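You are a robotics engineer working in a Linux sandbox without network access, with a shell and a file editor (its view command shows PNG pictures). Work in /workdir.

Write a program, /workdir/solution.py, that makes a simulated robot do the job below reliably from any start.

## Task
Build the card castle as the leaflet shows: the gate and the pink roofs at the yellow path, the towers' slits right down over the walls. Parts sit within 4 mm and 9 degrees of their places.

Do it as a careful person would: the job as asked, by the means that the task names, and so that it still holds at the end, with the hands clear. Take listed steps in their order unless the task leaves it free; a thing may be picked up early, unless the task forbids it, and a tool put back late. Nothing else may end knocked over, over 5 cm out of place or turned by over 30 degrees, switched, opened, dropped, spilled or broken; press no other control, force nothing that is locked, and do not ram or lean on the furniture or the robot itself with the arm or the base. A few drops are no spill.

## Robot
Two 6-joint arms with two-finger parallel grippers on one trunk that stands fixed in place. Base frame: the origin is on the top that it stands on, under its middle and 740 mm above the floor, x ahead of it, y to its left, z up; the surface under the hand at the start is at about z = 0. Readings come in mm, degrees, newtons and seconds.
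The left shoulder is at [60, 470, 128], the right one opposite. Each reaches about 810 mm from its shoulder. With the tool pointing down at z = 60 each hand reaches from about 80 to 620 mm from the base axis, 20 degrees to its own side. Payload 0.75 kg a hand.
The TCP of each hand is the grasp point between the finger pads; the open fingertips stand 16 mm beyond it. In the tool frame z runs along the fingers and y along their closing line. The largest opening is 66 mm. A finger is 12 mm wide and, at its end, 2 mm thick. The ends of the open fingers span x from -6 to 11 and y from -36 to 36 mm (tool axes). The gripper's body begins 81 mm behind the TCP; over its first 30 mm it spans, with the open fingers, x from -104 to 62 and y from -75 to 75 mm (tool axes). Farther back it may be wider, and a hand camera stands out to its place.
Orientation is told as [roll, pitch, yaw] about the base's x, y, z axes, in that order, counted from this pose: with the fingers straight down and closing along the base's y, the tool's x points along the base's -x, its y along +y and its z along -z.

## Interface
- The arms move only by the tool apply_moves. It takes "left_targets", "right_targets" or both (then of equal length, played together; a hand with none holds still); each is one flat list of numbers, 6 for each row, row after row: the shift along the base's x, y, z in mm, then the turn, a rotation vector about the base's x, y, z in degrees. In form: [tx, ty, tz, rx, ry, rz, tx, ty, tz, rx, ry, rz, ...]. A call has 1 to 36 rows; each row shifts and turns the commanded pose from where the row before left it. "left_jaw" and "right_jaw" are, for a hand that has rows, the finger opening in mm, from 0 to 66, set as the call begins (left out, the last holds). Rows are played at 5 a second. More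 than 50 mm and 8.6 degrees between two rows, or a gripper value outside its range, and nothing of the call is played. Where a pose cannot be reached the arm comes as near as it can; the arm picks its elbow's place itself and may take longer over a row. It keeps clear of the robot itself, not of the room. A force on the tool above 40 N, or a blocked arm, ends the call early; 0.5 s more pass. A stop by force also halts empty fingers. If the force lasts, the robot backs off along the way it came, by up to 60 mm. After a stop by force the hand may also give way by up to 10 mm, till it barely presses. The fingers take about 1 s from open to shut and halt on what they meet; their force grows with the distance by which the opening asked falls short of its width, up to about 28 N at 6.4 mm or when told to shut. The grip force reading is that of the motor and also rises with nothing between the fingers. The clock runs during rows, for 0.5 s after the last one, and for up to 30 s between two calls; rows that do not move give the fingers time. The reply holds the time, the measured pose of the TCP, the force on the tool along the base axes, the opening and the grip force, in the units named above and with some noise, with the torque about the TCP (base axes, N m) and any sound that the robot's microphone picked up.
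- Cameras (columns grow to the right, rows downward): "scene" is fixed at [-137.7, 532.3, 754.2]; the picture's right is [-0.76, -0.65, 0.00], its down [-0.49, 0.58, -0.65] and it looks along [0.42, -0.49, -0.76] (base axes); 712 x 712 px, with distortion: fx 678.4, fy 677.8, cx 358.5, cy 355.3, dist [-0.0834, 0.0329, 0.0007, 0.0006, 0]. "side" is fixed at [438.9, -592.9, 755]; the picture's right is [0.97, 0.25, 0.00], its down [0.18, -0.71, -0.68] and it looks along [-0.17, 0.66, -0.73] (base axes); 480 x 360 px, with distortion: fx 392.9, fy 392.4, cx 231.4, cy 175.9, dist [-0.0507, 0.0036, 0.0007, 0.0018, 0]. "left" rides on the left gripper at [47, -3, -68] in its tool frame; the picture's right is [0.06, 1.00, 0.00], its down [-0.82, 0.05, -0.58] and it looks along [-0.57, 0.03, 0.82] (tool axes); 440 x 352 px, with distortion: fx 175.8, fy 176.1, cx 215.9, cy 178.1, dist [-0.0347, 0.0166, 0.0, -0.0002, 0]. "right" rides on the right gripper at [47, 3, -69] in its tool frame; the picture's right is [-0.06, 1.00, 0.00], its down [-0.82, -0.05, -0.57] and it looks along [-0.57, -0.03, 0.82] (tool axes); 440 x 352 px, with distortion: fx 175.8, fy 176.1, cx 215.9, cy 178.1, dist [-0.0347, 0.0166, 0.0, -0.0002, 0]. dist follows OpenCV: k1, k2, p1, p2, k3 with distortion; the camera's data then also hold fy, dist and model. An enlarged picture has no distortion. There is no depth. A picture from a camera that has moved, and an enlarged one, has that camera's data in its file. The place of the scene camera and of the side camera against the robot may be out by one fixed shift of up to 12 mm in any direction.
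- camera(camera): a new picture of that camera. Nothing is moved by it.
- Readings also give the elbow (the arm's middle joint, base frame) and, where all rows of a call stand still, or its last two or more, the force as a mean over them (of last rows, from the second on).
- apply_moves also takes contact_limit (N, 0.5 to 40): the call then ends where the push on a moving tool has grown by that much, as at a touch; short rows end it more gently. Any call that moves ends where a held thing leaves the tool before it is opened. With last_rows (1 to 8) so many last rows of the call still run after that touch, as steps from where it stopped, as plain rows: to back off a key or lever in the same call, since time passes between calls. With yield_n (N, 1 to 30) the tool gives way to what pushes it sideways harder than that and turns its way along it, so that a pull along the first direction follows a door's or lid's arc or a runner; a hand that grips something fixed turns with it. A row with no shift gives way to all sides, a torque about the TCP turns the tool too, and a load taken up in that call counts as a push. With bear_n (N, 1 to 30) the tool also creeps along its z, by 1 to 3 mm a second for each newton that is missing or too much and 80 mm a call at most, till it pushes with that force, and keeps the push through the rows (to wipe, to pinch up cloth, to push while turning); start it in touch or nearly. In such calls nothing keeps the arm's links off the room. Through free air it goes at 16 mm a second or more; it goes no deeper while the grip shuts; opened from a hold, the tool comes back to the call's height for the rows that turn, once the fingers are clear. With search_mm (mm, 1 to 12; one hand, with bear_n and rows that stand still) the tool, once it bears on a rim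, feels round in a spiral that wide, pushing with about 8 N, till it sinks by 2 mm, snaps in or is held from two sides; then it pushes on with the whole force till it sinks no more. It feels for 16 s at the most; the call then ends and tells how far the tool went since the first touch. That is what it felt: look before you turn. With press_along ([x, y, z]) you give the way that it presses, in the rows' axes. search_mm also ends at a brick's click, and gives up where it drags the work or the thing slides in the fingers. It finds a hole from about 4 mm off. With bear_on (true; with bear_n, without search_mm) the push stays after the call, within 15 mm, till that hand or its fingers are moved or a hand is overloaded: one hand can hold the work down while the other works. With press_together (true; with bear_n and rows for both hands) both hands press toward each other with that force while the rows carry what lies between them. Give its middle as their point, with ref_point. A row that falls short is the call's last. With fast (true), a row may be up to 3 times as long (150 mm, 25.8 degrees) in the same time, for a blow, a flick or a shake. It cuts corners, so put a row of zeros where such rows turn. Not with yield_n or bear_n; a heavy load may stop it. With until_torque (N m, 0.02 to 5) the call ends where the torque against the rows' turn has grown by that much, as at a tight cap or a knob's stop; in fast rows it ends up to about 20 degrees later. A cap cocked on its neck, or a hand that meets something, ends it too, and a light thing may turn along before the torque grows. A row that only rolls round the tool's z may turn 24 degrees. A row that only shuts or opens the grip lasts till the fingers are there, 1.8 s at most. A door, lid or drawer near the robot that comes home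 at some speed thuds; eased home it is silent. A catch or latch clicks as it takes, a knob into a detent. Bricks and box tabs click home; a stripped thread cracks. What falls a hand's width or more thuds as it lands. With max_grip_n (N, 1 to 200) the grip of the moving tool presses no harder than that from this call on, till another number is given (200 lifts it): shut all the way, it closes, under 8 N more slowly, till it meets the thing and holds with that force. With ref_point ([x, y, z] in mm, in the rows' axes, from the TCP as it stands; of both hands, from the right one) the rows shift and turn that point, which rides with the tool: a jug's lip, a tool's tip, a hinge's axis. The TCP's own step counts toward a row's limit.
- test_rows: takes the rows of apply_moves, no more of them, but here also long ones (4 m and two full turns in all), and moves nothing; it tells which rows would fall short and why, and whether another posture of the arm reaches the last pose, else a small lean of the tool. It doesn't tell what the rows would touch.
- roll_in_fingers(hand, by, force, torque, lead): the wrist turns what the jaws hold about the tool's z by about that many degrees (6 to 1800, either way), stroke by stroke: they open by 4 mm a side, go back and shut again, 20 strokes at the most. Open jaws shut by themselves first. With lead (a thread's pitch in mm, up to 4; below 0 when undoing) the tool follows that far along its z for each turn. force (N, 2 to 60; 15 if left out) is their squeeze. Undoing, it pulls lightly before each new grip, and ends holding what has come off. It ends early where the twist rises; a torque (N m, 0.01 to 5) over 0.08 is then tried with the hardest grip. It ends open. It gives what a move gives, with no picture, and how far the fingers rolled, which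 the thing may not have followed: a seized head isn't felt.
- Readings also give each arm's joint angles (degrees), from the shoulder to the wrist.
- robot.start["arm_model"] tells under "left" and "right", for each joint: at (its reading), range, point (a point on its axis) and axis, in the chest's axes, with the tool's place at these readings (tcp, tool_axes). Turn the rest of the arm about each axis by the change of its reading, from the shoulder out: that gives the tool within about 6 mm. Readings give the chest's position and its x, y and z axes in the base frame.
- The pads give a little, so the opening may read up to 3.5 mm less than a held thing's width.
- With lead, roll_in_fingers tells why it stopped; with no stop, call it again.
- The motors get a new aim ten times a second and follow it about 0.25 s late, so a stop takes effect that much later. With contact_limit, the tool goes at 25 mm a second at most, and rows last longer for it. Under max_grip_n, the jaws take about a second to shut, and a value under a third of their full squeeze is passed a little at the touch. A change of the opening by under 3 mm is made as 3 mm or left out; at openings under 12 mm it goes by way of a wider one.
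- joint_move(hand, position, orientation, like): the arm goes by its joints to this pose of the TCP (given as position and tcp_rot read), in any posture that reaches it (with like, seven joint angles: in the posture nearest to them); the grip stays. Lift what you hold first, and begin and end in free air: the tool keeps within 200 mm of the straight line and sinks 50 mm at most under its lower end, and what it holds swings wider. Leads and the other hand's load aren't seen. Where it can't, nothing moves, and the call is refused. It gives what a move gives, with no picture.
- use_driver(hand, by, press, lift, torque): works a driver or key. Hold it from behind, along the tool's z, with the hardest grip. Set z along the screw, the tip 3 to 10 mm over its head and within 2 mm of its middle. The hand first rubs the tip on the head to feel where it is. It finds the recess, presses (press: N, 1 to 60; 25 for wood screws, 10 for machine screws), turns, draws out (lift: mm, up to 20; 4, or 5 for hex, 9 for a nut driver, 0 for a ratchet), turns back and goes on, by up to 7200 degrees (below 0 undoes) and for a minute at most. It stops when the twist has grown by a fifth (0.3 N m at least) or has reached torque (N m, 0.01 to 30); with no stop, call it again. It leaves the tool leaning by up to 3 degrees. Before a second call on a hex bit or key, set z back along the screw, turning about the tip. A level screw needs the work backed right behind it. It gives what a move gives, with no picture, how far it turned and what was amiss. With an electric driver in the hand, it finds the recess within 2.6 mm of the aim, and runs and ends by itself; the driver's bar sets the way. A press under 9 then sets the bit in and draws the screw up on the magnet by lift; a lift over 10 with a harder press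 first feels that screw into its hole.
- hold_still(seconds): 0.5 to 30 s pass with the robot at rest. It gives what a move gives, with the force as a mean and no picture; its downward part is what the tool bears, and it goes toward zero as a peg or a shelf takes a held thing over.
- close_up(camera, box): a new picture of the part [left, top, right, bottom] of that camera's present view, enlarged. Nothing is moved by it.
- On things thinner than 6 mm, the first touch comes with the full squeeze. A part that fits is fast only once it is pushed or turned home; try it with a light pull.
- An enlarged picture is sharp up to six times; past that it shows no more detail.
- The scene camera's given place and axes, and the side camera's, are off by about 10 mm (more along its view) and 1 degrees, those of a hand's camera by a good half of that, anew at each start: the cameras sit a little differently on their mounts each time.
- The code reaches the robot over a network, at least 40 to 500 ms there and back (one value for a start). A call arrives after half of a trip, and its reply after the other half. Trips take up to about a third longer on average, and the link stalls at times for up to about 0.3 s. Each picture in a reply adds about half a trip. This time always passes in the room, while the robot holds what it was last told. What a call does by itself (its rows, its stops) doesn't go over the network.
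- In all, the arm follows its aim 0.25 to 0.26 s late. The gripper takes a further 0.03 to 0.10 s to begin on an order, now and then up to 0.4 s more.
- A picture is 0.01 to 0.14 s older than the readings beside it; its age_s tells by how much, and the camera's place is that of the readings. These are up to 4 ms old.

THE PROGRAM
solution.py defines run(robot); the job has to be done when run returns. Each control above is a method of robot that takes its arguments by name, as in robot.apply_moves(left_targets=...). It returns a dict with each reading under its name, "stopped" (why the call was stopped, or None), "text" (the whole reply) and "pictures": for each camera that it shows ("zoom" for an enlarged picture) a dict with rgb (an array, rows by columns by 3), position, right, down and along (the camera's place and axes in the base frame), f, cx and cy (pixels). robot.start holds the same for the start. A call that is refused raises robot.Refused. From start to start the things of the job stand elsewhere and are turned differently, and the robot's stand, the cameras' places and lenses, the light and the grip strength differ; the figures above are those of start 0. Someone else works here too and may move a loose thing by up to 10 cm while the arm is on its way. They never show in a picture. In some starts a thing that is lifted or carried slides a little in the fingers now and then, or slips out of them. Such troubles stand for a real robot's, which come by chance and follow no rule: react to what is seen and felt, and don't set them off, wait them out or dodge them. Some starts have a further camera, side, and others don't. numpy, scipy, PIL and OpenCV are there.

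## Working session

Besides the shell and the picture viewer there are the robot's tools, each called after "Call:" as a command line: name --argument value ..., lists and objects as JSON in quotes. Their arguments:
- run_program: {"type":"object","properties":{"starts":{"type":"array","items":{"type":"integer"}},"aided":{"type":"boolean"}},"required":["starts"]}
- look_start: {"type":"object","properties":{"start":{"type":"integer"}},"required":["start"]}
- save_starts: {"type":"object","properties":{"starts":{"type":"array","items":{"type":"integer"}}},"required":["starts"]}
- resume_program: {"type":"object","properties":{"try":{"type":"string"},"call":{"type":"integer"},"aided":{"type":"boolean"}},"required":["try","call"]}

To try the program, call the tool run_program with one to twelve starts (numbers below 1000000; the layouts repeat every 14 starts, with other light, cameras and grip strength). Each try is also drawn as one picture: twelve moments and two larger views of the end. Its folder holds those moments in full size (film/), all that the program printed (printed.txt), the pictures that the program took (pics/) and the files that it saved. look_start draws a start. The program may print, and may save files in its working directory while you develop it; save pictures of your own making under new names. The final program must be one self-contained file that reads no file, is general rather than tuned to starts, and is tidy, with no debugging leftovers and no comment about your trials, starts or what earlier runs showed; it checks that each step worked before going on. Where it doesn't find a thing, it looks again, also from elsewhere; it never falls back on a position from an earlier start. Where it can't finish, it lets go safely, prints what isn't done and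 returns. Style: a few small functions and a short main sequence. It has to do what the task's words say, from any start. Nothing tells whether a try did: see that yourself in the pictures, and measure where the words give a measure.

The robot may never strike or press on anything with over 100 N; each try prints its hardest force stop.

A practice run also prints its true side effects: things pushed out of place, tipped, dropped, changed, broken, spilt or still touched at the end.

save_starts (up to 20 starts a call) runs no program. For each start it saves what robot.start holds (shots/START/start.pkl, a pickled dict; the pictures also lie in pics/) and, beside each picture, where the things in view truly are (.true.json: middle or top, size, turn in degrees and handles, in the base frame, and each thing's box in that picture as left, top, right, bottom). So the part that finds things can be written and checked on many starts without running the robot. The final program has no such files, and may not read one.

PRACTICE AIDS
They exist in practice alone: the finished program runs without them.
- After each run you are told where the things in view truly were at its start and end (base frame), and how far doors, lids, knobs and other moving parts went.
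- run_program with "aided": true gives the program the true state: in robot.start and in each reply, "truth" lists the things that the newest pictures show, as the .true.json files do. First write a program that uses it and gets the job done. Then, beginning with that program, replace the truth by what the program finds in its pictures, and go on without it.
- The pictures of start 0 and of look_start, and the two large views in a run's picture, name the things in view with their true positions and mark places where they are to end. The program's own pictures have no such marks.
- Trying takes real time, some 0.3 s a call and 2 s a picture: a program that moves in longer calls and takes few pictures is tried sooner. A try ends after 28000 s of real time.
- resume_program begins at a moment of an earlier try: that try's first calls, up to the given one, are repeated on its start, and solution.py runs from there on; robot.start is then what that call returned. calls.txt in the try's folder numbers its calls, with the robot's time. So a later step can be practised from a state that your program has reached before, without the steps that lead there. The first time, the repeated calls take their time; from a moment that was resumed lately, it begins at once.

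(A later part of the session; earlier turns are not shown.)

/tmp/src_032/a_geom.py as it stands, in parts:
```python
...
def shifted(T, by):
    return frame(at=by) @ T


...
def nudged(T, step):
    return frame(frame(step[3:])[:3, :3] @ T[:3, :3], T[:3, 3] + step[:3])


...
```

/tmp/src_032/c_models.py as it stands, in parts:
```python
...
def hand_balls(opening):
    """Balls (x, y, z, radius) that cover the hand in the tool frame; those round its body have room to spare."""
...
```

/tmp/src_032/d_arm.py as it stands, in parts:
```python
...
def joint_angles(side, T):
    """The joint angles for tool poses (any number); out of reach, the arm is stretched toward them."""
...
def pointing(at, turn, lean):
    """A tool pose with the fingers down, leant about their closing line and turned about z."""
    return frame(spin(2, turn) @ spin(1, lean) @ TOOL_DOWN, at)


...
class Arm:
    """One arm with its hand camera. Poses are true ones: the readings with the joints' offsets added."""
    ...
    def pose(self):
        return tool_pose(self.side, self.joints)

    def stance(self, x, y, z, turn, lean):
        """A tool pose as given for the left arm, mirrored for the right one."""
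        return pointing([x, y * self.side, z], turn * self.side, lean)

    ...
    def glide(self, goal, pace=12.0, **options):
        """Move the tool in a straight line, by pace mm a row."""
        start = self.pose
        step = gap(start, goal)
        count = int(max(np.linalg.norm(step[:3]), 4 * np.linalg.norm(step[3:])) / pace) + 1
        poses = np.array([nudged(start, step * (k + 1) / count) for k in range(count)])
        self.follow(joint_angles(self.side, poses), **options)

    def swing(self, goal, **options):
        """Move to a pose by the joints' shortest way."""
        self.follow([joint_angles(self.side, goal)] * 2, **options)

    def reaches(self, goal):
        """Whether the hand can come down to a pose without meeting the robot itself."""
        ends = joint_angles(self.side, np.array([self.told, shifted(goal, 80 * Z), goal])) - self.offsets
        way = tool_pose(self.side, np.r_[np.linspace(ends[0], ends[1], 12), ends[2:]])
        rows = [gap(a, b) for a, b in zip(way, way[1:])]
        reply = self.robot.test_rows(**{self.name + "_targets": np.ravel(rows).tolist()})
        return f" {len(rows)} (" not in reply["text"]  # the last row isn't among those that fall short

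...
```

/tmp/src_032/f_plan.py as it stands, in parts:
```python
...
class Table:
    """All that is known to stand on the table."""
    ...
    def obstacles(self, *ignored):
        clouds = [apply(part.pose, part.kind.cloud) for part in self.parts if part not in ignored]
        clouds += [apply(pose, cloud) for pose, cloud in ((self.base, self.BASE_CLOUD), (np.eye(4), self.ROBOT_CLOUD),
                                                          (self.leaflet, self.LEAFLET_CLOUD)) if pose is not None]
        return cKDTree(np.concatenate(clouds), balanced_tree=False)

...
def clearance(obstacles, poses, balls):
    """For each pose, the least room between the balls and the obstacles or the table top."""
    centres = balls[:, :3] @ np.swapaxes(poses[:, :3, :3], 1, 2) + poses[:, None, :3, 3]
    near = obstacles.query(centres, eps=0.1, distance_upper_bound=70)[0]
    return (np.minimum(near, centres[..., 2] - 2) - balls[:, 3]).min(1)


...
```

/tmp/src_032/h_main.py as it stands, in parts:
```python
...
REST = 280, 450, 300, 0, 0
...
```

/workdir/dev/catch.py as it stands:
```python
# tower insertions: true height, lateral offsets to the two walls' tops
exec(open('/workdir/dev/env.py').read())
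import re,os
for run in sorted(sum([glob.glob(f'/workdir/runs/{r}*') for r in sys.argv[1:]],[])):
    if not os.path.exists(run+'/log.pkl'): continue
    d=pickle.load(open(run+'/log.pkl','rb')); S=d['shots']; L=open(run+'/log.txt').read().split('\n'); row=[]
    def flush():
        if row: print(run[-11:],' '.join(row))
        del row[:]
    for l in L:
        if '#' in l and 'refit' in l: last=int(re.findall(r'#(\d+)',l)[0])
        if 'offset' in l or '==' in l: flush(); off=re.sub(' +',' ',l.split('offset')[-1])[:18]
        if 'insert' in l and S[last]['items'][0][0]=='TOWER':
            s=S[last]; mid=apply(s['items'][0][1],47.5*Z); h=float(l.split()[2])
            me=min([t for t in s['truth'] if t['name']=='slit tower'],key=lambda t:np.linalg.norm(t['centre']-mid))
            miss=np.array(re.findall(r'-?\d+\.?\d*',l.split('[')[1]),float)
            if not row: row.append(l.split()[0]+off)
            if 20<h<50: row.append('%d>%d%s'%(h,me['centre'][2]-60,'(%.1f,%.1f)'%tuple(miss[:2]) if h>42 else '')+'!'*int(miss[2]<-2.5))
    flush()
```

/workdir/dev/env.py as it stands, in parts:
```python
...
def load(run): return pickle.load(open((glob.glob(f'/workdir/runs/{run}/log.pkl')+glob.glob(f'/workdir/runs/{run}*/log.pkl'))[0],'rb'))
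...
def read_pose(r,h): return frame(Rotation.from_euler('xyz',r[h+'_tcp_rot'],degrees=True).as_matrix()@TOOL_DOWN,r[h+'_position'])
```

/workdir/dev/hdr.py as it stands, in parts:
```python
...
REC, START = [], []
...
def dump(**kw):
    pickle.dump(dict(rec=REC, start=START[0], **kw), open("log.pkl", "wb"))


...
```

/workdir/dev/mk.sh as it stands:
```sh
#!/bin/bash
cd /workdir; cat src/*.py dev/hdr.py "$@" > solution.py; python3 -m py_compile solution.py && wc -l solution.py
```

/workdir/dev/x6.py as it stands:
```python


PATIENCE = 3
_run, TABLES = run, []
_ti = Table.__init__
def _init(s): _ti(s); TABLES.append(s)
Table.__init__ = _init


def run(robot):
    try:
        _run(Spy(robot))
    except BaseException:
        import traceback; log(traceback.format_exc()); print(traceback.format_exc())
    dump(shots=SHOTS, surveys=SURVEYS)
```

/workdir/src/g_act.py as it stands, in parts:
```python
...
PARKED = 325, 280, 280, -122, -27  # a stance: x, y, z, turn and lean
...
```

Call:
run_program --starts '[2,7,11,8,9,13,0,1]' --aided true

```text
start 2: the program ran to its end; ended at 1047 s after 771 calls; force stops 0; side effects: none; picture: runs/032_start2/film.png
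truly, at the start (base frame, mm): castle base middle [160.0, -30.0, 10.0], turned -90.0 degrees; gate wall middle [40.0, 216.0, 38.0], turned -95.0 degrees; slit tower middle [211.0, 283.0, 54.0], turned -130.0 degrees; pink tower roof middle [7.0, -214.0, 39.0], turned 101.0 degrees; castle wall middle [85.0, 212.0, 38.0], turned -95.0 degrees; slit tower middle [138.0, 78.0, 33.0], turned -8.0 degrees; pink tower roof middle [135.0, -324.0, 39.0], turned 130.0 degrees; castle wall middle [130.0, 208.0, 38.0], turned -95.0 degrees; slit tower middle [211.0, -174.0, 54.0], turned -111.0 degrees; blue tower roof middle [25.0, -323.0, 39.0], turned 20.0 degrees; castle wall middle [-4.0, 220.0, 38.0], turned -95.0 degrees; slit tower middle [318.0, -292.0, 22.0], turned -86.0 degrees; blue tower roof middle [129.0, -187.0, 39.0], turned -76.0 degrees; coin chute middle [330.0, -695.0, 46.0], turned 180.0 degrees; tower board middle [110.0, -258.0, 3.0], turned -89.0 degrees; castle leaflet middle [438.0, -56.0, 133.0], turned -83.0 degrees
truly, at the end (base frame, mm): castle base middle [160.0, -30.0, 10.0], turned -90.0 degrees; gate wall middle [95.0, -30.0, 44.0], turned -90.0 degrees; slit tower middle [95.0, 35.0, 60.0], turned -91.0 degrees; pink tower roof middle [96.0, 34.0, 130.0], turned 107.0 degrees; castle wall middle [160.0, -95.0, 44.0], turned 0.0 degrees; slit tower middle [225.0, 35.0, 60.0], turned -180.0 degrees; pink tower roof middle [96.0, -95.0, 130.0], turned 80.0 degrees; castle wall middle [225.0, -29.0, 44.0], turned -90.0 degrees; slit tower middle [95.0, -95.0, 60.0], turned 0.0 degrees; blue tower roof middle [226.0, 34.0, 130.0], turned -70.0 degrees; castle wall middle [161.0, 35.0, 44.0], turned 0.0 degrees; slit tower middle [225.0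, -95.0, 60.0], turned 89.0 degrees; blue tower roof middle [225.0, -96.0, 130.0], turned -79.0 degrees; castle leaflet middle [438.0, -56.0, 133.0], turned -83.0 degrees; tower board middle [110.0, -258.0, 3.0], turned -89.0 degrees; wall board middle [110.0, 210.0, 10.0], turned -95.0 degrees
Looking again: out of reach.
The castle is built.

start 7: the program ran to its end; ended at 1485 s after 977 calls; force stops 0; side effects: none; picture: runs/032_start7/film.png
truly, at the start (base frame, mm): castle base middle [192.0, 28.0, 10.0], turned 79.0 degrees; gate wall middle [245.0, -200.0, 38.0], turned 90.0 degrees; slit tower middle [101.0, -330.0, 48.0], turned 141.0 degrees; pink tower roof middle [299.0, 231.0, 39.0], turned -49.0 degrees; castle wall middle [200.0, -200.0, 38.0], turned 90.0 degrees; slit tower middle [37.0, -135.0, 54.0], turned -165.0 degrees; pink tower roof middle [178.0, 326.0, 39.0], turned 26.0 degrees; castle wall middle [155.0, -200.0, 38.0], turned 90.0 degrees; slit tower middle [43.0, 233.0, 54.0], turned -164.0 degrees; blue tower roof middle [284.0, 319.0, 39.0], turned 40.0 degrees; castle wall middle [290.0, -200.0, 38.0], turned 90.0 degrees; slit tower middle [-42.0, 274.0, 22.0], turned -97.0 degrees; blue tower roof middle [171.0, 227.0, 39.0], turned -92.0 degrees; tower board middle [173.0, 270.0, 3.0], turned 88.0 degrees; wall board middle [175.0, -200.0, 10.0], turned 90.0 degrees
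truly, at the end (base frame, mm): castle base middle [192.0, 28.0, 10.0], turned 79.0 degrees; gate wall middle [256.0, 16.0, 44.0], turned 79.0 degrees; slit tower middle [244.0, -48.0, 60.0], turned 79.0 degrees; pink tower roof middle [268.0, 79.0, 130.0], turned 0.0 degrees; castle wall middle [179.0, -36.0, 44.0], turned -11.0 degrees; slit tower middle [268.0, 79.0, 60.0], turned 169.0 degrees; pink tower roof middle [244.0, -47.0, 130.0], turned 65.0 degrees; castle wall middle [205.0, 92.0, 44.0], turned -11.0 degrees; slit tower middle [141.0, 104.0, 60.0], turned -100.0 degrees; blue tower roof middle [142.0, 104.0, 130.0], turned -6.0 degrees; castle wall middle [128.0, 40.0, 44.0], turned 79.0 degrees; slit tower middle [116.0, -23.0, 60.0], turned -11.0 degrees; blue tower roof middle [117.0, -23.0, 130.0], turned -96.0 degrees; wall board middle [175.0, -200.0, 10.0], turned 90.0 degrees; tower board middle [173.0, 270.0, 3.0], turned 88.0 degrees
Looking again: a wall isn't where it was.
Looking again: not all parts are seen.
Looking again: out of reach.
Looking again: the tower didn't stay where it was put.
The castle is built.

start 11: the program ran to its end; ended at 1125 s after 761 calls; force stops 0; side effects: none; picture: runs/032_start11/film.png
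truly, at the start (base frame, mm): castle base middle [173.0, -42.0, 10.0], turned 85.0 degrees; gate wall middle [38.0, 201.0, 38.0], turned -90.0 degrees; slit tower middle [190.0, 285.0, 54.0], turned 29.0 degrees; pink tower roof middle [7.0, -256.0, 39.0], turned -172.0 degrees; castle wall middle [83.0, 202.0, 38.0], turned -90.0 degrees; slit tower middle [204.0, 160.0, 54.0], turned 110.0 degrees; pink tower roof middle [104.0, -298.0, 39.0], turned 89.0 degrees; castle wall middle [128.0, 202.0, 38.0], turned -90.0 degrees; slit tower middle [212.0, -204.0, 54.0], turned -147.0 degrees; blue tower roof middle [2.0, -330.0, 39.0], turned 5.0 degrees; castle wall middle [-7.0, 201.0, 38.0], turned -90.0 degrees; slit tower middle [168.0, -290.0, 54.0], turned -5.0 degrees; blue tower roof middle [105.0, -212.0, 39.0], turned 89.0 degrees; coin chute middle [330.0, -695.0, 46.0], turned -180.0 degrees; tower board middle [104.0, -255.0, 3.0], turned -91.0 degrees; wall board middle [108.0, 202.0, 10.0], turned -90.0 degrees
truly, at the end (base frame, mm): castle base middle [173.0, -42.0, 10.0], turned 85.0 degrees; gate wall middle [238.0, -47.0, 44.0], turned -95.0 degrees; slit tower middle [114.0, 28.0, 60.0], turned -96.0 degrees; pink tower roof middle [208.0, -275.0, 39.0], turned 152.0 degrees; castle wall middle [108.0, -36.0, 44.0], turned -95.0 degrees; slit tower middle [243.0, 17.0, 60.0], turned 175.0 degrees; pink tower roof middle [104.0, -298.0, 39.0], turned 89.0 degrees; castle wall middle [178.0, 23.0, 44.0], turned -5.0 degrees; slit tower middle [231.0, -112.0, 60.0], turned 85.0 degrees; blue tower roof middle [2.0, -330.0, 39.0], turned 5.0 degrees; castle wall middle [167.0, -107.0, 44.0], turned -5.0 degrees; slit tower middle [102.0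, -102.0, 60.0], turned -5.0 degrees; blue tower roof middle [102.0, -101.0, 130.0], turned 68.0 degrees; wall board middle [108.0, 202.0, 10.0], turned -90.0 degrees; coin chute middle [330.0, -695.0, 46.0], turned -180.0 degrees; tower board middle [104.0, -255.0, 3.0], turned -91.0 degrees
Looking again: no blue roof can be taken.
Looking again: no blue roof can be taken.
Looking again: no blue roof can be taken.
Not done: 1 x blue roof, 2 x pink roof

start 8: the program ran to its end; ended at 937 s after 706 calls; force stops 0; side effects: none; picture: runs/032_start8/film.png
truly, at the start (base frame, mm): castle base middle [169.0, -32.0, 10.0], turned -93.0 degrees; gate wall middle [77.0, 184.0, 38.0], turned -87.0 degrees; slit tower middle [236.0, 327.0, 48.0], turned -120.0 degrees; pink tower roof middle [6.0, -196.0, 39.0], turned 75.0 degrees; castle wall middle [122.0, 187.0, 38.0], turned -87.0 degrees; slit tower middle [216.0, 168.0, 54.0], turned -19.0 degrees; pink tower roof middle [166.0, -272.0, 39.0], turned 96.0 degrees; castle wall middle [167.0, 189.0, 38.0], turned -87.0 degrees; slit tower middle [235.0, -191.0, 54.0], turned 2.0 degrees; blue tower roof middle [-17.0, -288.0, 36.0], turned -43.0 degrees; castle wall middle [32.0, 182.0, 38.0], turned -87.0 degrees; slit tower middle [248.0, -318.0, 54.0], turned 156.0 degrees; blue tower roof middle [143.0, -200.0, 39.0], turned -97.0 degrees; coin chute middle [330.0, -695.0, 46.0], turned -180.0 degrees; wall board middle [147.0, 188.0, 10.0], turned -87.0 degrees; tower board middle [137.0, -263.0, 3.0], turned -93.0 degrees
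truly, at the end (base frame, mm): castle base middle [169.0, -32.0, 10.0], turned -93.0 degrees; gate wall middle [104.0, -29.0, 44.0], turned -94.0 degrees; slit tower middle [237.0, 29.0, 60.0], turned 176.0 degrees; pink tower roof middle [108.0, 36.0, 130.0], turned 78.0 degrees; castle wall middle [234.0, -35.0, 44.0], turned -94.0 degrees; slit tower middle [108.0, 36.0, 60.0], turned -93.0 degrees; pink tower roof middle [101.0, -94.0, 130.0], turned 110.0 degrees; castle wall middle [172.0, 32.0, 44.0], turned -3.0 degrees; slit tower middle [100.0, -94.0, 60.0], turned -2.0 degrees; blue tower roof middle [238.0, 29.0, 130.0], turned -85.0 degrees; castle wall middle [164.0, -97.0, 44.0], turned -3.0 degrees; slit tower middle [230.0, -101.0, 60.0], turned 87.0 degrees; blue tower roof middle [230.0, -100.0, 130.0], turned -96.0 degrees; castle leaflet middle [485.0, -133.0, 133.0], turned -109.0 degrees; tower board middle [137.0, -263.0, 3.0], turned -93.0 degrees; wall board middle [146.0, 188.0, 10.0], turned -87.0 degrees
The castle is built.

start 9: the program ran to its end; ended at 993 s after 730 calls; force stops 0; side effects: none; picture: runs/032_start9/film.png
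truly, at the start (base frame, mm): castle base middle [181.0, 2.0, 10.0], turned -93.0 degrees; gate wall middle [87.0, 210.0, 38.0], turned -87.0 degrees; slit tower middle [198.0, 372.0, 48.0], turned -21.0 degrees; pink tower roof middle [21.0, -141.0, 39.0], turned 20.0 degrees; castle wall middle [132.0, 213.0, 38.0], turned -87.0 degrees; slit tower middle [265.0, 186.0, 54.0], turned 48.0 degrees; pink tower roof middle [136.0, -275.0, 39.0], turned 81.0 degrees; castle wall middle [177.0, 215.0, 38.0], turned -87.0 degrees; slit tower middle [275.0, -210.0, 54.0], turned 21.0 degrees; blue tower roof middle [-17.0, -263.0, 36.0], turned 0.0 degrees; castle wall middle [42.0, 208.0, 38.0], turned -87.0 degrees; slit tower middle [213.0, -270.0, 54.0], turned -101.0 degrees; blue tower roof middle [150.0, -190.0, 39.0], turned 81.0 degrees; coin chute middle [330.0, -645.0, 46.0], turned -180.0 degrees; tower board middle [143.0, -232.0, 3.0], turned -99.0 degrees; wall board middle [157.0, 214.0, 10.0], turned -87.0 degrees
truly, at the end (base frame, mm): castle base middle [181.0, 2.0, 10.0], turned -93.0 degrees; gate wall middle [116.0, 5.0, 44.0], turned -93.0 degrees; slit tower middle [249.0, 64.0, 60.0], turned 176.0 degrees; pink tower roof middle [120.0, 69.0, 130.0], turned 18.0 degrees; castle wall middle [184.0, 67.0, 44.0], turned -2.0 degrees; slit tower middle [120.0, 70.0, 60.0], turned -93.0 degrees; pink tower roof middle [114.0, -60.0, 130.0], turned 87.0 degrees; castle wall middle [246.0, -1.0, 44.0], turned -93.0 degrees; slit tower middle [113.0, -60.0, 60.0], turned -3.0 degrees; blue tower roof middle [249.0, 63.0, 130.0], turned -38.0 degrees; castle wall middle [177.0, -63.0, 44.0], turned -3.0 degrees; slit tower middle [243.0, -66.0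, 60.0], turned 88.0 degrees; blue tower roof middle [243.0, -67.0, 130.0], turned 74.0 degrees; castle leaflet middle [503.0, -87.0, 133.0], turned -76.0 degrees; wall board middle [157.0, 214.0, 10.0], turned -87.0 degrees; tower board middle [143.0, -232.0, 3.0], turned -99.0 degrees
Looking again: a blue roof isn't where it was.
The castle is built.

start 13: the program ran to its end; ended at 950 s after 713 calls; force stops 0; side effects: none; picture: runs/032_start13/film.png
truly, at the start (base frame, mm): castle base middle [184.0, -36.0, 10.0], turned -91.0 degrees; gate wall middle [56.0, 208.0, 38.0], turned -92.0 degrees; slit tower middle [219.0, 276.0, 54.0], turned 19.0 degrees; pink tower roof middle [22.0, -195.0, 39.0], turned -159.0 degrees; castle wall middle [101.0, 206.0, 38.0], turned -92.0 degrees; slit tower middle [360.0, 99.0, 22.0], turned 29.0 degrees; pink tower roof middle [134.0, -275.0, 39.0], turned 173.0 degrees; castle wall middle [146.0, 204.0, 38.0], turned -92.0 degrees; slit tower middle [212.0, -214.0, 54.0], turned -17.0 degrees; blue tower roof middle [3.0, -309.0, 39.0], turned -45.0 degrees; castle wall middle [11.0, 210.0, 38.0], turned -92.0 degrees; slit tower middle [255.0, -325.0, 54.0], turned 166.0 degrees; blue tower roof middle [134.0, -193.0, 39.0], turned -53.0 degrees; coin chute middle [330.0, -695.0, 46.0], turned 180.0 degrees; tower board middle [135.0, -256.0, 3.0], turned -88.0 degrees; castle leaflet middle [509.0, -66.0, 133.0], turned -84.0 degrees
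truly, at the end (base frame, mm): castle base middle [184.0, -36.0, 10.0], turned -91.0 degrees; gate wall middle [120.0, -33.0, 44.0], turned -91.0 degrees; slit tower middle [251.0, 28.0, 60.0], turned 179.0 degrees; pink tower roof middle [122.0, 30.0, 130.0], turned -160.0 degrees; castle wall middle [186.0, 29.0, 44.0], turned -1.0 degrees; slit tower middle [121.0, 31.0, 60.0], turned -92.0 degrees; pink tower roof middle [119.0, -99.0, 130.0], turned 123.0 degrees; castle wall middle [249.0, -36.0, 44.0], turned -91.0 degrees; slit tower middle [118.0, -99.0, 60.0], turned 0.0 degrees; blue tower roof middle [251.0, 27.0, 130.0], turned -144.0 degrees; castle wall middle [184.0, -101.0, 44.0], turned -1.0 degrees; slit tower middle [248.0, -102.0, 60.0], turned 89.0 degrees; blue tower roof middle [249.0, -102.0, 130.0], turned -53.0 degrees; castle leaflet middle [509.0, -66.0, 133.0], turned -84.0 degrees; tower board middle [135.0, -256.0, 3.0], turned -88.0 degrees; wall board middle [126.0, 205.0, 10.0], turned -92.0 degrees
The castle is built.

start 0: the program ran to its end; ended at 944 s after 699 calls; force stops 0; side effects: none; picture: runs/032_start0/film.png
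truly, at the start (base frame, mm): castle base middle [216.0, -49.0, 10.0], turned -91.0 degrees; gate wall middle [305.0, -262.0, 38.0], turned 91.0 degrees; slit tower middle [125.0, -329.0, 54.0], turned -120.0 degrees; pink tower roof middle [331.0, 156.0, 39.0], turned -110.0 degrees; castle wall middle [260.0, -262.0, 38.0], turned 91.0 degrees; slit tower middle [158.0, -217.0, 54.0], turned 116.0 degrees; pink tower roof middle [207.0, 243.0, 39.0], turned -67.0 degrees; castle wall middle [215.0, -263.0, 38.0], turned 91.0 degrees; slit tower middle [10.0, 195.0, 22.0], turned -78.0 degrees; blue tower roof middle [353.0, 271.0, 39.0], turned -75.0 degrees; castle wall middle [350.0, -261.0, 38.0], turned 91.0 degrees; slit tower middle [107.0, 293.0, 54.0], turned 130.0 degrees; blue tower roof middle [202.0, 112.0, 36.0], turned -134.0 degrees; tower board middle [219.0, 214.0, 3.0], turned 92.0 degrees; wall board middle [235.0, -263.0, 10.0], turned 91.0 degrees
truly, at the end (base frame, mm): castle base middle [216.0, -49.0, 10.0], turned -91.0 degrees; gate wall middle [151.0, -49.0, 44.0], turned -91.0 degrees; slit tower middle [280.0, -114.0, 60.0], turned 89.0 degrees; pink tower roof middle [150.0, -113.0, 130.0], turned -89.0 degrees; castle wall middle [281.0, -50.0, 44.0], turned -90.0 degrees; slit tower middle [150.0, -113.0, 60.0], turned -2.0 degrees; pink tower roof middle [152.0, 17.0, 130.0], turned -102.0 degrees; castle wall middle [216.0, 16.0, 44.0], turned 0.0 degrees; slit tower middle [152.0, 17.0, 60.0], turned -91.0 degrees; blue tower roof middle [282.0, 16.0, 130.0], turned -39.0 degrees; castle wall middle [215.0, -114.0, 44.0], turned 180.0 degrees; slit tower middle [282.0, 16.0, 60.0], turned 180.0 degrees; blue tower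 roof middle [280.0, -114.0, 130.0], turned -143.0 degrees; wall board middle [235.0, -263.0, 10.0], turned 91.0 degrees; tower board middle [219.0, 214.0, 3.0], turned 92.0 degrees
The castle is built.

start 1: the program ran to its end; ended at 1162 s after 767 calls; force stops 0; side effects: none; picture: runs/032_start1/film.png
truly, at the start (base frame, mm): castle base middle [210.0, -4.0, 10.0], turned -92.0 degrees; gate wall middle [55.0, 200.0, 38.0], turned -90.0 degrees; slit tower middle [239.0, 270.0, 54.0], turned -45.0 degrees; pink tower roof middle [44.0, -201.0, 39.0], turned 79.0 degrees; castle wall middle [100.0, 200.0, 38.0], turned -90.0 degrees; slit tower middle [257.0, 141.0, 54.0], turned 93.0 degrees; pink tower roof middle [153.0, -305.0, 39.0], turned -18.0 degrees; castle wall middle [145.0, 200.0, 38.0], turned -90.0 degrees; slit tower middle [309.0, -152.0, 22.0], turned 158.0 degrees; blue tower roof middle [28.0, -286.0, 39.0], turned 79.0 degrees; castle wall middle [10.0, 200.0, 38.0], turned -90.0 degrees; slit tower middle [307.0, -313.0, 44.0], turned -93.0 degrees; blue tower roof middle [133.0, -218.0, 39.0], turned 79.0 degrees; coin chute middle [330.0, -695.0, 46.0], turned 180.0 degrees; tower board middle [125.0, -260.0, 3.0], turned -101.0 degrees; castle leaflet middle [443.0, -105.0, 133.0], turned -94.0 degrees
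truly, at the end (base frame, mm): castle base middle [211.0, -9.0, 10.0], turned -93.0 degrees; gate wall middle [146.0, -5.0, 44.0], turned -93.0 degrees; slit tower middle [279.0, 53.0, 60.0], turned 178.0 degrees; pink tower roof middle [149.0, 59.0, 130.0], turned 71.0 degrees; castle wall middle [214.0, 56.0, 44.0], turned -3.0 degrees; slit tower middle [272.0, -77.0, 60.0], turned 88.0 degrees; pink tower roof middle [143.0, -70.0, 130.0], turned -50.0 degrees; castle wall middle [275.0, -13.0, 44.0], turned -93.0 degrees; slit tower middle [149.0, 59.0, 60.0], turned -92.0 degrees; blue tower roof middle [279.0, 52.0, 130.0], turned 17.0 degrees; castle wall middle [206.0, -73.0, 44.0], turned -3.0 degrees; slit tower middle [143.0, -70.0, 60.0], turned -3.0 degrees; blue tower roof middle [272.0, -77.0, 130.0], turned 80.0 degrees; castle leaflet middle [443.0, -105.0, 133.0], turned -94.0 degrees; tower board middle [125.0, -260.0, 3.0], turned -101.0 degrees; wall board middle [125.0, 200.0, 10.0], turned -90.0 degrees
The castle is built.
```

```bash
cd /workdir; cat dev/lg.sh; W=170 dev/lg.sh 032_start11 | grep -n "move\|TROUBLE\|barred\|costs\|stock" | tail -32
```

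```text
#!/bin/bash
# short view of a run's log
for r in "$@"; do for d in /workdir/runs/$r*; do echo "### $d"; grep -E "== move|!!|study|doors|Error|File |costs|base again|calibration|fingers|${PAT:-zzzz}" $d/log.txt | cut -c1-${W:-150}; tail -1 $d/log.txt | cut -c1-100; done; done
26:  580 costs [(([ 102., -210.]), [(1.6), (0.8)]), (([  -3., -327.]), [30, 30])]
27:  581 == move blue roof [ 102. -210.   41.] 11 [ 100. -101.  100.] right 0.77 -35.0 529
28:  632 costs [(([  -3., -327.]), [30])]
29:  661 == move pink roof [   3. -253.   40.] None [ 204. -276.    6.] right 3.01 -40.0 574
31:  693 costs [(([  -3., -327.]), [(16.3)])]
32:  694 costs [(([  -3., -327.]), [(25.3)])]
33:  694 costs [(([  -3., -327.]), [(34.3)])]
34:  709 costs [(([  -3., -327.]), [(43.3)])]
35:  722 costs [(([  -3., -327.]), [(52.3)])]
36:  732 costs [(([  -3., -327.]), [(61.3)])]
37:  750 costs [(([  -3., -327.]), [(70.3)])]
38:  761 costs [(([  -3., -327.]), [(79.3)])]
39:  775 !! TROUBLE no blue roof can be taken 621
41:  809 costs [(([  -3., -327.]), [(88.3)])]
42:  820 costs [(([  -3., -327.]), [(97.3)])]
43:  831 costs [(([  -3., -327.]), [(106.3)])]
44:  840 costs [(([  -3., -327.]), [(115.3)])]
45:  848 costs [(([  -3., -327.]), [(124.3)])]
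46:  856 costs [(([  -3., -327.]), [(133.3)])]
47:  865 costs [(([  -3., -327.]), [(142.3)])]
48:  874 costs [(([  -3., -327.]), [(151.3)])]
49:  880 !! TROUBLE no blue roof can be taken 689
51:  913 costs [(([  -3., -327.]), [(160.3)])]
52:  922 costs [(([  -3., -327.]), [(169.3)])]
53:  931 costs [(([  -3., -327.]), [(178.3)])]
54:  940 costs [(([  -3., -327.]), [(187.3)])]
55:  948 costs [(([  -3., -327.]), [(196.3)])]
56:  955 costs [(([  -3., -327.]), [(205.3)])]
57:  965 costs [(([  -3., -327.]), [(214.3)])]
58:  975 costs [(([  -3., -327.]), [(223.3)])]
59:  984 !! TROUBLE no blue roof can be taken 757
60:  984 !! TROUBLE no blue roof can be taken 757
```

```bash
cd /workdir; python3 dev/catch.py 032; python3 dev/rel.py 032 2>&1 | tail -3
```

```text
/032_start0 410 [ 0.1 -0.41 0. ] 48>47(-0.8,-0.2) 44>41(-0.2,0.2) 40>39 35>35 27>26
/032_start0 469 [ 2.56 -0.18 0. ] 48>49(-0.4,0.2) 44>44(0.3,0.1) 40>41 35>35 27>25
/032_start0 521 [-0.51 -0.35 0. ] 48>44(0.1,-0.6) 44>44(0.2,-0.1) 40>41 35>34 27>27
/032_start0 642 [-0.23 0.25 0. ] 48>46(0.4,0.5) 44>43(0.4,-0.3) 40>37 35>32 27>25
/032_start1 432 [0.46 8.29 0. ]
/032_start1 479 [8.47 8.11 0. ] 48>48(0.1,0.7) 44>46(1.2,1.9)! 44>46(1.6,0.9) 40>46! 40>46! 40>42! 40>41 35>35 27>25
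/032_start1 554 [4.57 0.42 0. ] 48>45(0.5,-1.0) 44>44(-1.0,-0.2) 40>40 35>33 27>25
/032_start1 634 [-0.63 -0.63 0. ] 48>48(-0.1,1.5) 44>47(0.3,-1.4) 44>46(0.2,-1.0) 40>46 35>38 27>32
/032_start1 686 [ 0.01 -0.63 0. ] 48>54(0.1,-0.1) 44>50(0.1,-0.2) 40>45 35>41 27>32
/032_start1 799 [ 0.24 -0.45 0. ] 48>47(-0.4,-0.1) 44>46(-2.3,-0.5)! 44>46(-2.5,0.1) 40>34 35>33 27>26
032_start11 375 [-3.22 0.38 0. ] 48>47(-0.3,0.3) 44>42(0.5,0.7) 40>37 35>33 27>21
032_start11 429 [-8.07 0.23 0. ] 48>49(-0.3,-0.8) 44>44(-0.7,-0.8) 40>40 35>36 27>30 27>30
032_start11 489 [-0.48 -0.33 0. ] 48>48(2.9,-0.8) 44>46(3.7,-2.3) 44>43(3.6,-1.7) 40>40 35>34 27>27
032_start11 546 [0.52 0.7 0. ] 48>47(-0.2,0.1) 44>40(0.7,-0.3) 40>39 35>34 27>24
032_start13 402 [-1.07 0.88 0. ] 48>47(0.7,0.6) 44>43(0.5,1.1) 40>39 35>35 27>26
032_start13 463 [-0.23 0.89 0. ] 48>48(-0.6,0.6) 44>46(0.2,1.6)! 44>46(0.7,2.7)! 44>44(1.2,2.5) 40>41 35>33 27>28 27>25
032_start13 524 [-9.33 -0.5 0. ] 48>49(0.0,0.7) 44>46(0.8,-0.8) 40>44! 40>41 35>36 27>27
032_start13 665 [-0.29 0.08 0. ] 48>48(0.5,-0.3) 44>43(0.3,1.2) 40>39 35>35 27>25
/032_start2 491 [0.52 0.09 0. ] 48>50(-0.6,0.3) 44>47(-1.1,2.4) 40>40 35>36 27>28
/032_start2 542 [ 0.54 -7.8 0. ] 48>47(-0.1,0.1) 44>41(-0.3,-0.1) 40>39 35>34 27>26
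/032_start2 603 [-0.83 -0.8 0. ] 48>48(0.2,0.5) 44>43(0.2,0.6) 40>39 35>34 27>26
/032_start2 677 [-0.39 0.55 0. ] 48>47(0.2,0.1) 44>46(-0.2,-0.4)! 44>43(-0.1,-2.3) 40>36 35>35 27>28
/032_start7 657 [ 4.14 -0.11 0. ] 48>48(-0.8,-0.7) 44>46(0.3,-0.5) 40>41 35>35 27>28
/032_start7 719 [-0.13 -7.91 0. ] 48>47(1.2,-0.2) 44>46(3.1,1.9) 44>45(1.8,1.1)
/032_start7 768 [ 7.89 -7.74 0. ] 48>48(-0.7,0.1) 44>44(0.5,1.7) 40>38 35>35 27>26
/032_start7 818 [0.09 0.4 0. ] 48>44(1.0,0.7) 44>44(0.1,-1.2) 40>40 35>32 27>24
/032_start7 1010 [-0.2 -0.26 0. ] 48>45(0.4,-0.2) 44>42(-0.3,1.4) 40>37 35>33 27>25
/032_start8 410 [ 0.18 -0.47 0. ] 48>46(-0.1,-0.3) 44>44(1.5,1.8) 40>35 35>35 27>27
/032_start8 469 [-8.62 0.2 0. ] 48>47(-0.5,-0.3) 44>43(0.2,1.7) 40>40 35>35 27>27
/032_start8 520 [-9.16 -2.02 0. ] 48>48(-1.1,0.2) 44>44(-0.0,-0.6) 40>41 35>35 27>27
/032_start8 579 [ 0.37 -0.1 0. ] 48>47(0.5,-0.3) 44>42(0.5,-0.3) 40>40 35>33 27>26
/032_start9 406 [2.56 7.92 0. ] 48>50(-0.2,0.7) 44>44(0.2,1.8) 40>39 35>35 27>24
/032_start9 465 [-4.66 -0.23 0. ] 48>48(-1.1,0.2) 44>45(-0.0,5.8) 40>40 35>36 27>27
/032_start9 517 [0.13 0.4 0. ] 48>47(-0.6,0.2) 44>43(-0.2,-0.4) 40>39 35>34 27>26
/032_start9 567 [-0.74 -1.16 0. ] 48>48(-1.0,-1.7) 44>44(0.0,0.3) 40>39 35>34 27>26
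032_start9 l -20.0 miss n -0.5 z 0.1 tilt 0.7 load 4 | open [0.9 0.1 1.1] up [-0.  -0.1 11.4] | -2:t0 -1:t0 0:t2 1:t2 n-1
032_start9 l -30.0 miss n -0.5 z -0.1 tilt 1.0 load 3 | open [0.5 1.6 0.3] up [ 1.1  1.3 11.7] | -2:t1 -1:t1 0:t9 1:t9 n-4
032_start9 l -40.0 miss n 0.0 z 0.1 tilt 0.5 load 7 | open [ 0.9 -0.9 -1.8] up [ 1.4 -1.9 10.3] | -2:t1 -1:t1 0:t3 1:t3 n-2
```

```bash
cd /workdir; sed -n '/^ *632/,/^ *776/p' runs/032_start11/log.txt | grep "barred\|costs\|move" | cut -c1-150; python3 - <<'E'
exec(open('/workdir/dev/env.py').read())
d=load('032_start11')
last=None;seen=set()
for k,(n,kw,r) in enumerate(d['rec'][:625]):
    if n=='test_rows' and 'short' in r['text'] and k>520:
        h='left' if 'left_targets' in kw else 'right'
        T=read_pose(last,h)
        for row in np.reshape(kw[h+'_targets'],(-1,6)): T=nudged(T,row)
        print(k,h,T[:3,3].round(),T[:3,2],joint_angles(1 if h=='left' else -1,T).round(),r['text'][:330])
    if 'left_position' in r: last=r
E
```

```text
  632 costs [(([  -3., -327.]), [30])]
  661 == move pink roof [   3. -253.   40.] None [ 204. -276.    6.] right 3.01 -40.0 574
  693 costs [(([  -3., -327.]), [(16.3)])]
  694 barred [([   7., -322.,   27.])]
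  694 costs [(([  -3., -327.]), [(25.3)])]
  694 barred [([   7., -322.,   27.])]
  694 costs [(([  -3., -327.]), [(34.3)])]
  708 barred [([   7., -322.,   27.])]
  709 costs [(([  -3., -327.]), [(43.3)])]
  721 barred [([   7., -322.,   27.])]
  722 costs [(([  -3., -327.]), [(52.3)])]
  731 barred [([   7., -322.,   27.])]
  732 costs [(([  -3., -327.]), [(61.3)])]
  750 barred [([   7., -322.,   27.])]
  750 costs [(([  -3., -327.]), [(70.3)])]
  761 barred [([   7., -322.,   27.])]
  761 costs [(([  -3., -327.]), [(79.3)])]
  775 barred [([   7., -322.,   27.])]
  809 costs [(([  -3., -327.]), [(88.3)])]
  820 barred [([   7., -322.,   27.])]
  820 costs [(([  -3., -327.]), [(97.3)])]
  831 barred [([   7., -322.,   27.])]
  831 costs [(([  -3., -327.]), [(106.3)])]
  840 barred [([   7., -322.,   27.])]
  840 costs [(([  -3., -327.]), [(115.3)])]
  847 barred [([   7., -322.,   27.])]
  848 costs [(([  -3., -327.]), [(124.3)])]
  856 barred [([   7., -322.,   27.])]
  856 costs [(([  -3., -327.]), [(133.3)])]
  865 barred [([   7., -322.,   27.])]
  865 costs [(([  -3., -327.]), [(142.3)])]
  873 barred [([   7., -322.,   27.])]
  874 costs [(([  -3., -327.]), [(151.3)])]
  880 barred [([   7., -322.,   27.])]
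  913 costs [(([  -3., -327.]), [(160.3)])]
  922 barred [([   7., -322.,   27.])]
  922 costs [(([  -3., -327.]), [(169.3)])]
  931 barred [([   7., -322.,   27.])]
  931 costs [(([  -3., -327.]), [(178.3)])]
  940 barred [([   7., -322.,   27.])]
  940 costs [(([  -3., -327.]), [(187.3)])]
  947 barred [([   7., -322.,   27.])]
  948 costs [(([  -3., -327.]), [(196.3)])]
  955 barred [([   7., -322.,   27.])]
  955 costs [(([  -3., -327.]), [(205.3)])]
  964 barred [([   7., -322.,   27.])]
  965 costs [(([  -3., -327.]), [(214.3)])]
  975 barred [([   7., -322.,   27.])]
  975 costs [(([  -3., -327.]), [(223.3)])]
  984 barred [([   7., -322.,   27.])]
605 right [   8. -323.   19.] [-0.54 -0.37 -0.76] [ 76.   2. 147.  28.  67.  24.] right hand would fall short: row 12 (row 12: the arm would meet the robot's body; short by 48.0 mm and 0.0 degrees; no clear posture reaches the last pose from here; it does with the tool turned by [-17.0, 25.0, -1.0] degrees about the base axes)
607 right [   8. -323.   19.] [-0.54 -0.37 -0.76] [ 76.   2. 147.  28.  67.  24.] right hand would fall short: row 12 (row 12: the arm would meet the robot's body; short by 48.0 mm and 0.0 degrees; no clear posture reaches the last pose from here; it does with the tool turned by [-17.0, 25.0, -1.0] degrees about the base axes)
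609 right [   8. -323.   19.] [-0.54 -0.37 -0.76] [ 76.   2. 147.  28.  67.  24.] right hand would fall short: row 12 (row 12: the arm would meet the robot's body; short by 48.0 mm and 0.0 degrees; no clear posture reaches the last pose from here; it does with the tool turned by [-17.0, 25.0, -1.0] degrees about the base axes)
611 right [   8. -323.   19.] [-0.54 -0.37 -0.76] [ 76.   2. 147.  28.  67.  24.] right hand would fall short: row 12 (row 12: the arm would meet the robot's body; short by 48.0 mm and 0.0 degrees; no clear posture reaches the last pose from here; it does with the tool turned by [-17.0, 25.0, -1.0] degrees about the base axes)
613 right [   8. -323.   19.] [-0.54 -0.37 -0.76] [ 76.   2. 147.  28.  67.  24.] right hand would fall short: row 12 (row 12: the arm would meet the robot's body; short by 48.0 mm and 0.0 degrees; no clear posture reaches the last pose from here; it does with the tool turned by [-17.0, 25.0, -1.0] degrees about the base axes)
615 right [   8. -323.   19.] [-0.54 -0.37 -0.76] [ 76.   2. 147.  28.  67.  24.] right hand would fall short: row 12 (row 12: the arm would meet the robot's body; short by 48.0 mm and 0.0 degrees; no clear posture reaches the last pose from here; it does with the tool turned by [-17.0, 25.0, -1.0] degrees about the base axes)
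617 right [   8. -323.   19.] [-0.54 -0.37 -0.76] [ 76.   2. 147.  28.  67.  24.] right hand would fall short: row 12 (row 12: the arm would meet the robot's body; short by 48.0 mm and 0.0 degrees; no clear posture reaches the last pose from here; it does with the tool turned by [-17.0, 25.0, -1.0] degrees about the base axes)
619 right [   8. -323.   19.] [-0.54 -0.37 -0.76] [ 76.   2. 147.  28.  67.  24.] right hand would fall short: row 12 (row 12: the arm would meet the robot's body; short by 48.0 mm and 0.0 degrees; no clear posture reaches the last pose from here; it does with the tool turned by [-17.0, 25.0, -1.0] degrees about the base axes)
```

View /workdir/runs/032_start11/film.png

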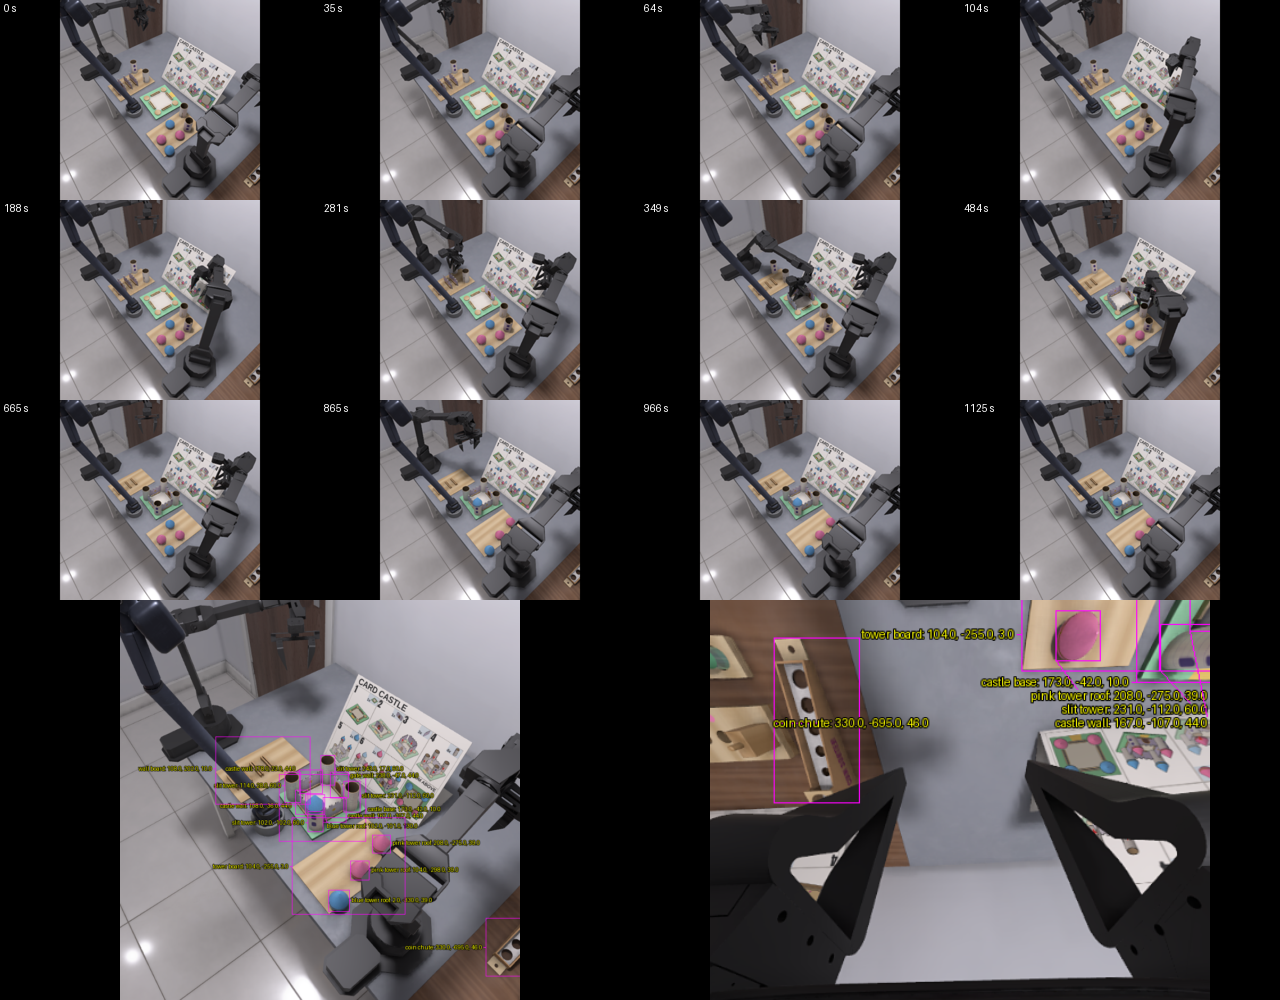

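```bash
cd /workdir; cat > dev/x11.py <<'E'


def _probe(robot):
    arms = [Arm(robot, name) for name in ("left", "right")]
    for arm in arms:
        x, y, z = arm.pose[:3, 3]
        arm.glide(shifted(arm.pose, [min(x, 330) - x, 0, max(0, 280 - z) * (abs(y) > 200)]), 40)
        arm.swing(arm.stance(*REST), jaw=66)
    arm = arms[1]; arm.swing(arm.stance(*PARKED))
    rng = np.random.default_rng(1); out = []
    while len(out) < 900:
        goal = pointing([rng.uniform(-50, 120), rng.uniform(-380, -230), rng.uniform(15, 60)], rng.uniform(0, 360), rng.uniform(-70, 70))
        q = joint_angles(-1, goal)
        if not (q[0] < 100 and q[2] < 172 and 10 < q[4] < 125 and abs(q[3]) < 150 and abs(q[5]) < 173): continue
        if q[0] < 60 and q[2] < 135: continue
        robot_rec = len(REC)
        ok = arm.reaches(goal)
        out.append((goal, q, ok, REC[-1][2]["text"]))
    pickle.dump(out, open("probe.pkl", "wb"))


_run = _probe
E
dev/mk.sh dev/x6.py dev/x11.py
```

```text
1924 solution.py
```

Call:
run_program --starts '[11]' --aided true

```text
start 11: the program ran to its end; ended at 54 s after 907 calls; force stops 0; side effects: none; picture: runs/033_start11/film.png
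truly, at the start (base frame, mm): castle base middle [173.0, -42.0, 10.0], turned 85.0 degrees; gate wall middle [38.0, 201.0, 38.0], turned -90.0 degrees; slit tower middle [190.0, 285.0, 54.0], turned 29.0 degrees; pink tower roof middle [7.0, -256.0, 39.0], turned -172.0 degrees; castle wall middle [83.0, 202.0, 38.0], turned -90.0 degrees; slit tower middle [204.0, 160.0, 54.0], turned 110.0 degrees; pink tower roof middle [104.0, -298.0, 39.0], turned 89.0 degrees; castle wall middle [128.0, 202.0, 38.0], turned -90.0 degrees; slit tower middle [212.0, -204.0, 54.0], turned -147.0 degrees; blue tower roof middle [2.0, -330.0, 39.0], turned 5.0 degrees; castle wall middle [-7.0, 201.0, 38.0], turned -90.0 degrees; slit tower middle [168.0, -290.0, 54.0], turned -5.0 degrees; blue tower roof middle [105.0, -212.0, 39.0], turned 89.0 degrees; coin chute middle [330.0, -695.0, 46.0], turned -180.0 degrees; tower board middle [104.0, -255.0, 3.0], turned -91.0 degrees; wall board middle [108.0, 202.0, 10.0], turned -90.0 degrees
truly, at the end (base frame, mm): castle base middle [173.0, -42.0, 10.0], turned 85.0 degrees; gate wall middle [38.0, 201.0, 38.0], turned -90.0 degrees; slit tower middle [190.0, 285.0, 54.0], turned 29.0 degrees; pink tower roof middle [7.0, -256.0, 39.0], turned -172.0 degrees; castle wall middle [83.0, 202.0, 38.0], turned -90.0 degrees; slit tower middle [204.0, 160.0, 54.0], turned 110.0 degrees; pink tower roof middle [104.0, -298.0, 39.0], turned 89.0 degrees; castle wall middle [128.0, 202.0, 38.0], turned -90.0 degrees; slit tower middle [212.0, -204.0, 54.0], turned -147.0 degrees; blue tower roof middle [2.0, -330.0, 39.0], turned 5.0 degrees; castle wall middle [-7.0, 201.0, 38.0], turned -90.0 degrees; slit tower middle [168.0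, -290.0, 54.0], turned -5.0 degrees; blue tower roof middle [105.0, -212.0, 39.0], turned 89.0 degrees; castle leaflet middle [422.0, -80.0, 133.0], turned -86.0 degrees; tower board middle [104.0, -255.0, 3.0], turned -91.0 degrees; wall board middle [108.0, 202.0, 10.0], turned -90.0 degrees
```

```bash
cd /workdir; cat > dev/pr.py <<'E'
exec(open('/workdir/dev/env.py').read())
import re,collections
O=pickle.load(open(sys.argv[1],'rb'))
why=lambda t:(re.findall(r'\(row \d+: ([^;]*);',t)+['ok'])[0]
print(collections.Counter((o[2],why(o[3])) for o in O))
Q=np.array([o[1] for o in O]); ok=np.array([o[2] for o in O]); W=np.array([why(o[3]) for o in O])
tb=Table(); ob=tb.obstacles(); room=clearance(ob,np.array([o[0] for o in O]),hand_balls(66)[:-54])
for lo in range(40,100,5):
    print(lo,*['%2d/%2d'%(ok[m].sum(),m.sum()) for e in range(110,175,5) for m in [(Q[:,0]>=lo)&(Q[:,0]<lo+5)&(Q[:,2]>=e)&(Q[:,2]<e+5)&(room>1)]])
print('room',[(r,ok[m].sum(),m.sum()) for r in range(-40,40,8) for m in [(room>=r)&(room<r+8)&(Q[:,0]<74)&(Q[:,2]<160)]])
for o,r in zip(O,room):
    if not o[2] and o[1][0]<76 and o[1][2]<160 and r>1: print(o[0][:3,3].round(),o[1].round(),round(r),why(o[3]),re.findall(r'short by [\d.]+',o[3]))
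E
python3 dev/pr.py runs/033_start11/probe.pkl | head -60
```

```text
Counter({(False, "the arm would meet the robot's body"): 724, (True, 'ok'): 176})
40  0/ 0  0/ 0  0/ 0  0/ 0  0/ 0  1/ 1  4/ 5  1/ 1  0/ 0  0/ 0  0/ 0  0/ 0  0/ 0
45  0/ 0  0/ 0  0/ 0  0/ 0  0/ 0  0/ 0  1/ 1  2/ 2  1/ 1  1/ 1  0/ 0  0/ 0  0/ 0
50  0/ 0  0/ 0  0/ 0  0/ 0  0/ 0  2/ 2  4/ 4  1/ 3  1/ 1  0/ 0  0/ 0  0/ 0  0/ 0
55  0/ 0  0/ 0  0/ 0  0/ 0  0/ 0  4/ 4  3/ 4  3/ 3  2/ 2  0/ 0  0/ 0  0/ 0  0/ 0
60  1/ 1  0/ 0  3/ 3  2/ 2  5/ 5  5/ 6  3/ 3  3/ 3  1/ 1  1/ 1  0/ 0  0/ 0  0/ 0
65  1/ 1  1/ 1  1/ 1  1/ 1  4/ 4  4/ 4  1/ 3  5/ 5  1/ 1  1/ 1  0/ 0  0/ 0  0/ 0
70  2/ 2  0/ 0  2/ 2  5/ 5  2/ 2  7/ 8  9/ 9  5/ 5  2/ 2  0/ 0  0/ 0  0/ 0  0/ 0
75  0/ 1  1/ 1  1/ 6  0/ 1  3/ 7  1/ 7  3/11  3/10  0/ 2  0/ 0  0/ 1  0/ 0  0/ 0
80  0/ 1  0/ 2  0/ 4  0/ 3  0/ 7  0/ 8  0/10  0/ 9  0/ 5  0/ 0  0/ 0  0/ 0  0/ 0
85  0/ 0  0/ 1  0/ 3  0/ 7  0/ 8  0/10  0/14  0/17  0/ 3  0/ 2  0/ 0  0/ 0  0/ 0
90  0/ 2  0/ 2  0/ 5  0/ 1  0/ 9  0/ 9  0/14  0/ 9  0/ 1  0/ 1  0/ 0  0/ 0  0/ 0
95  0/ 1  0/ 1  0/ 8  0/ 4  0/ 4  0/ 9  0/12  0/16  0/ 3  0/ 3  0/ 2  0/ 0  0/ 0
room [(-40, np.int64(4), np.int64(4)), (-32, np.int64(3), np.int64(12)), (-24, np.int64(6), np.int64(70)), (-16, np.int64(7), np.int64(28)), (-8, np.int64(14), np.int64(32)), (0, np.int64(17), np.int64(22)), (8, np.int64(24), np.int64(28)), (16, np.int64(15), np.int64(17)), (24, np.int64(12), np.int64(12)), (32, np.int64(7), np.int64(7))]
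[  83. -336.   50.] [  43.    1.  145.   25.   80. -161.] 9 the arm would meet the robot's body ['short by 56.0']
[  29. -366.   43.] [  65.   15.  143.   21.   86. -171.] 6 the arm would meet the robot's body ['short by 62.0']
[  88. -357.   43.] [  34.   12.  143.   23.   85. -169.] 10 the arm would meet the robot's body ['short by 64.0']
[ -42. -362.   48.] [-179.   17.  142.  -33.   87.  168.] 4 the arm would meet the robot's body ['short by 26.0']
[  65. -336.   42.] [ 67.  -3. 143.  14.  75.  15.] 19 the arm would meet the robot's body ['short by 57.0']
[  77. -325.   28.] [  53.   -2.  147.   23.   69. -158.] 9 the arm would meet the robot's body ['short by 34.0']
[ -40. -302.   18.] [  75.    7.  151.   51.   64. -158.] 4 the arm would meet the robot's body ['short by 36.0']
[ 115. -353.   38.] [ 62.   2. 139.   2.  78.   2.] 21 the arm would meet the robot's body ['short by 54.0']
[  62. -334.   22.] [ 58.   7. 143.  21.  74.  14.] 7 the arm would meet the robot's body ['short by 81.0']
[  11. -329.   46.] [ 74.  11. 139.  25.  85.  15.] 5 the arm would meet the robot's body ['short by 55.0']
[ 105. -320.   38.] [  50.  -11.  148.   20.   64. -147.] 6 the arm would meet the robot's body ['short by 15.0']
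[ 112. -360.   40.] [  39.   16.  137.   15.   88. -172.] 9 the arm would meet the robot's body ['short by 62.0']
```

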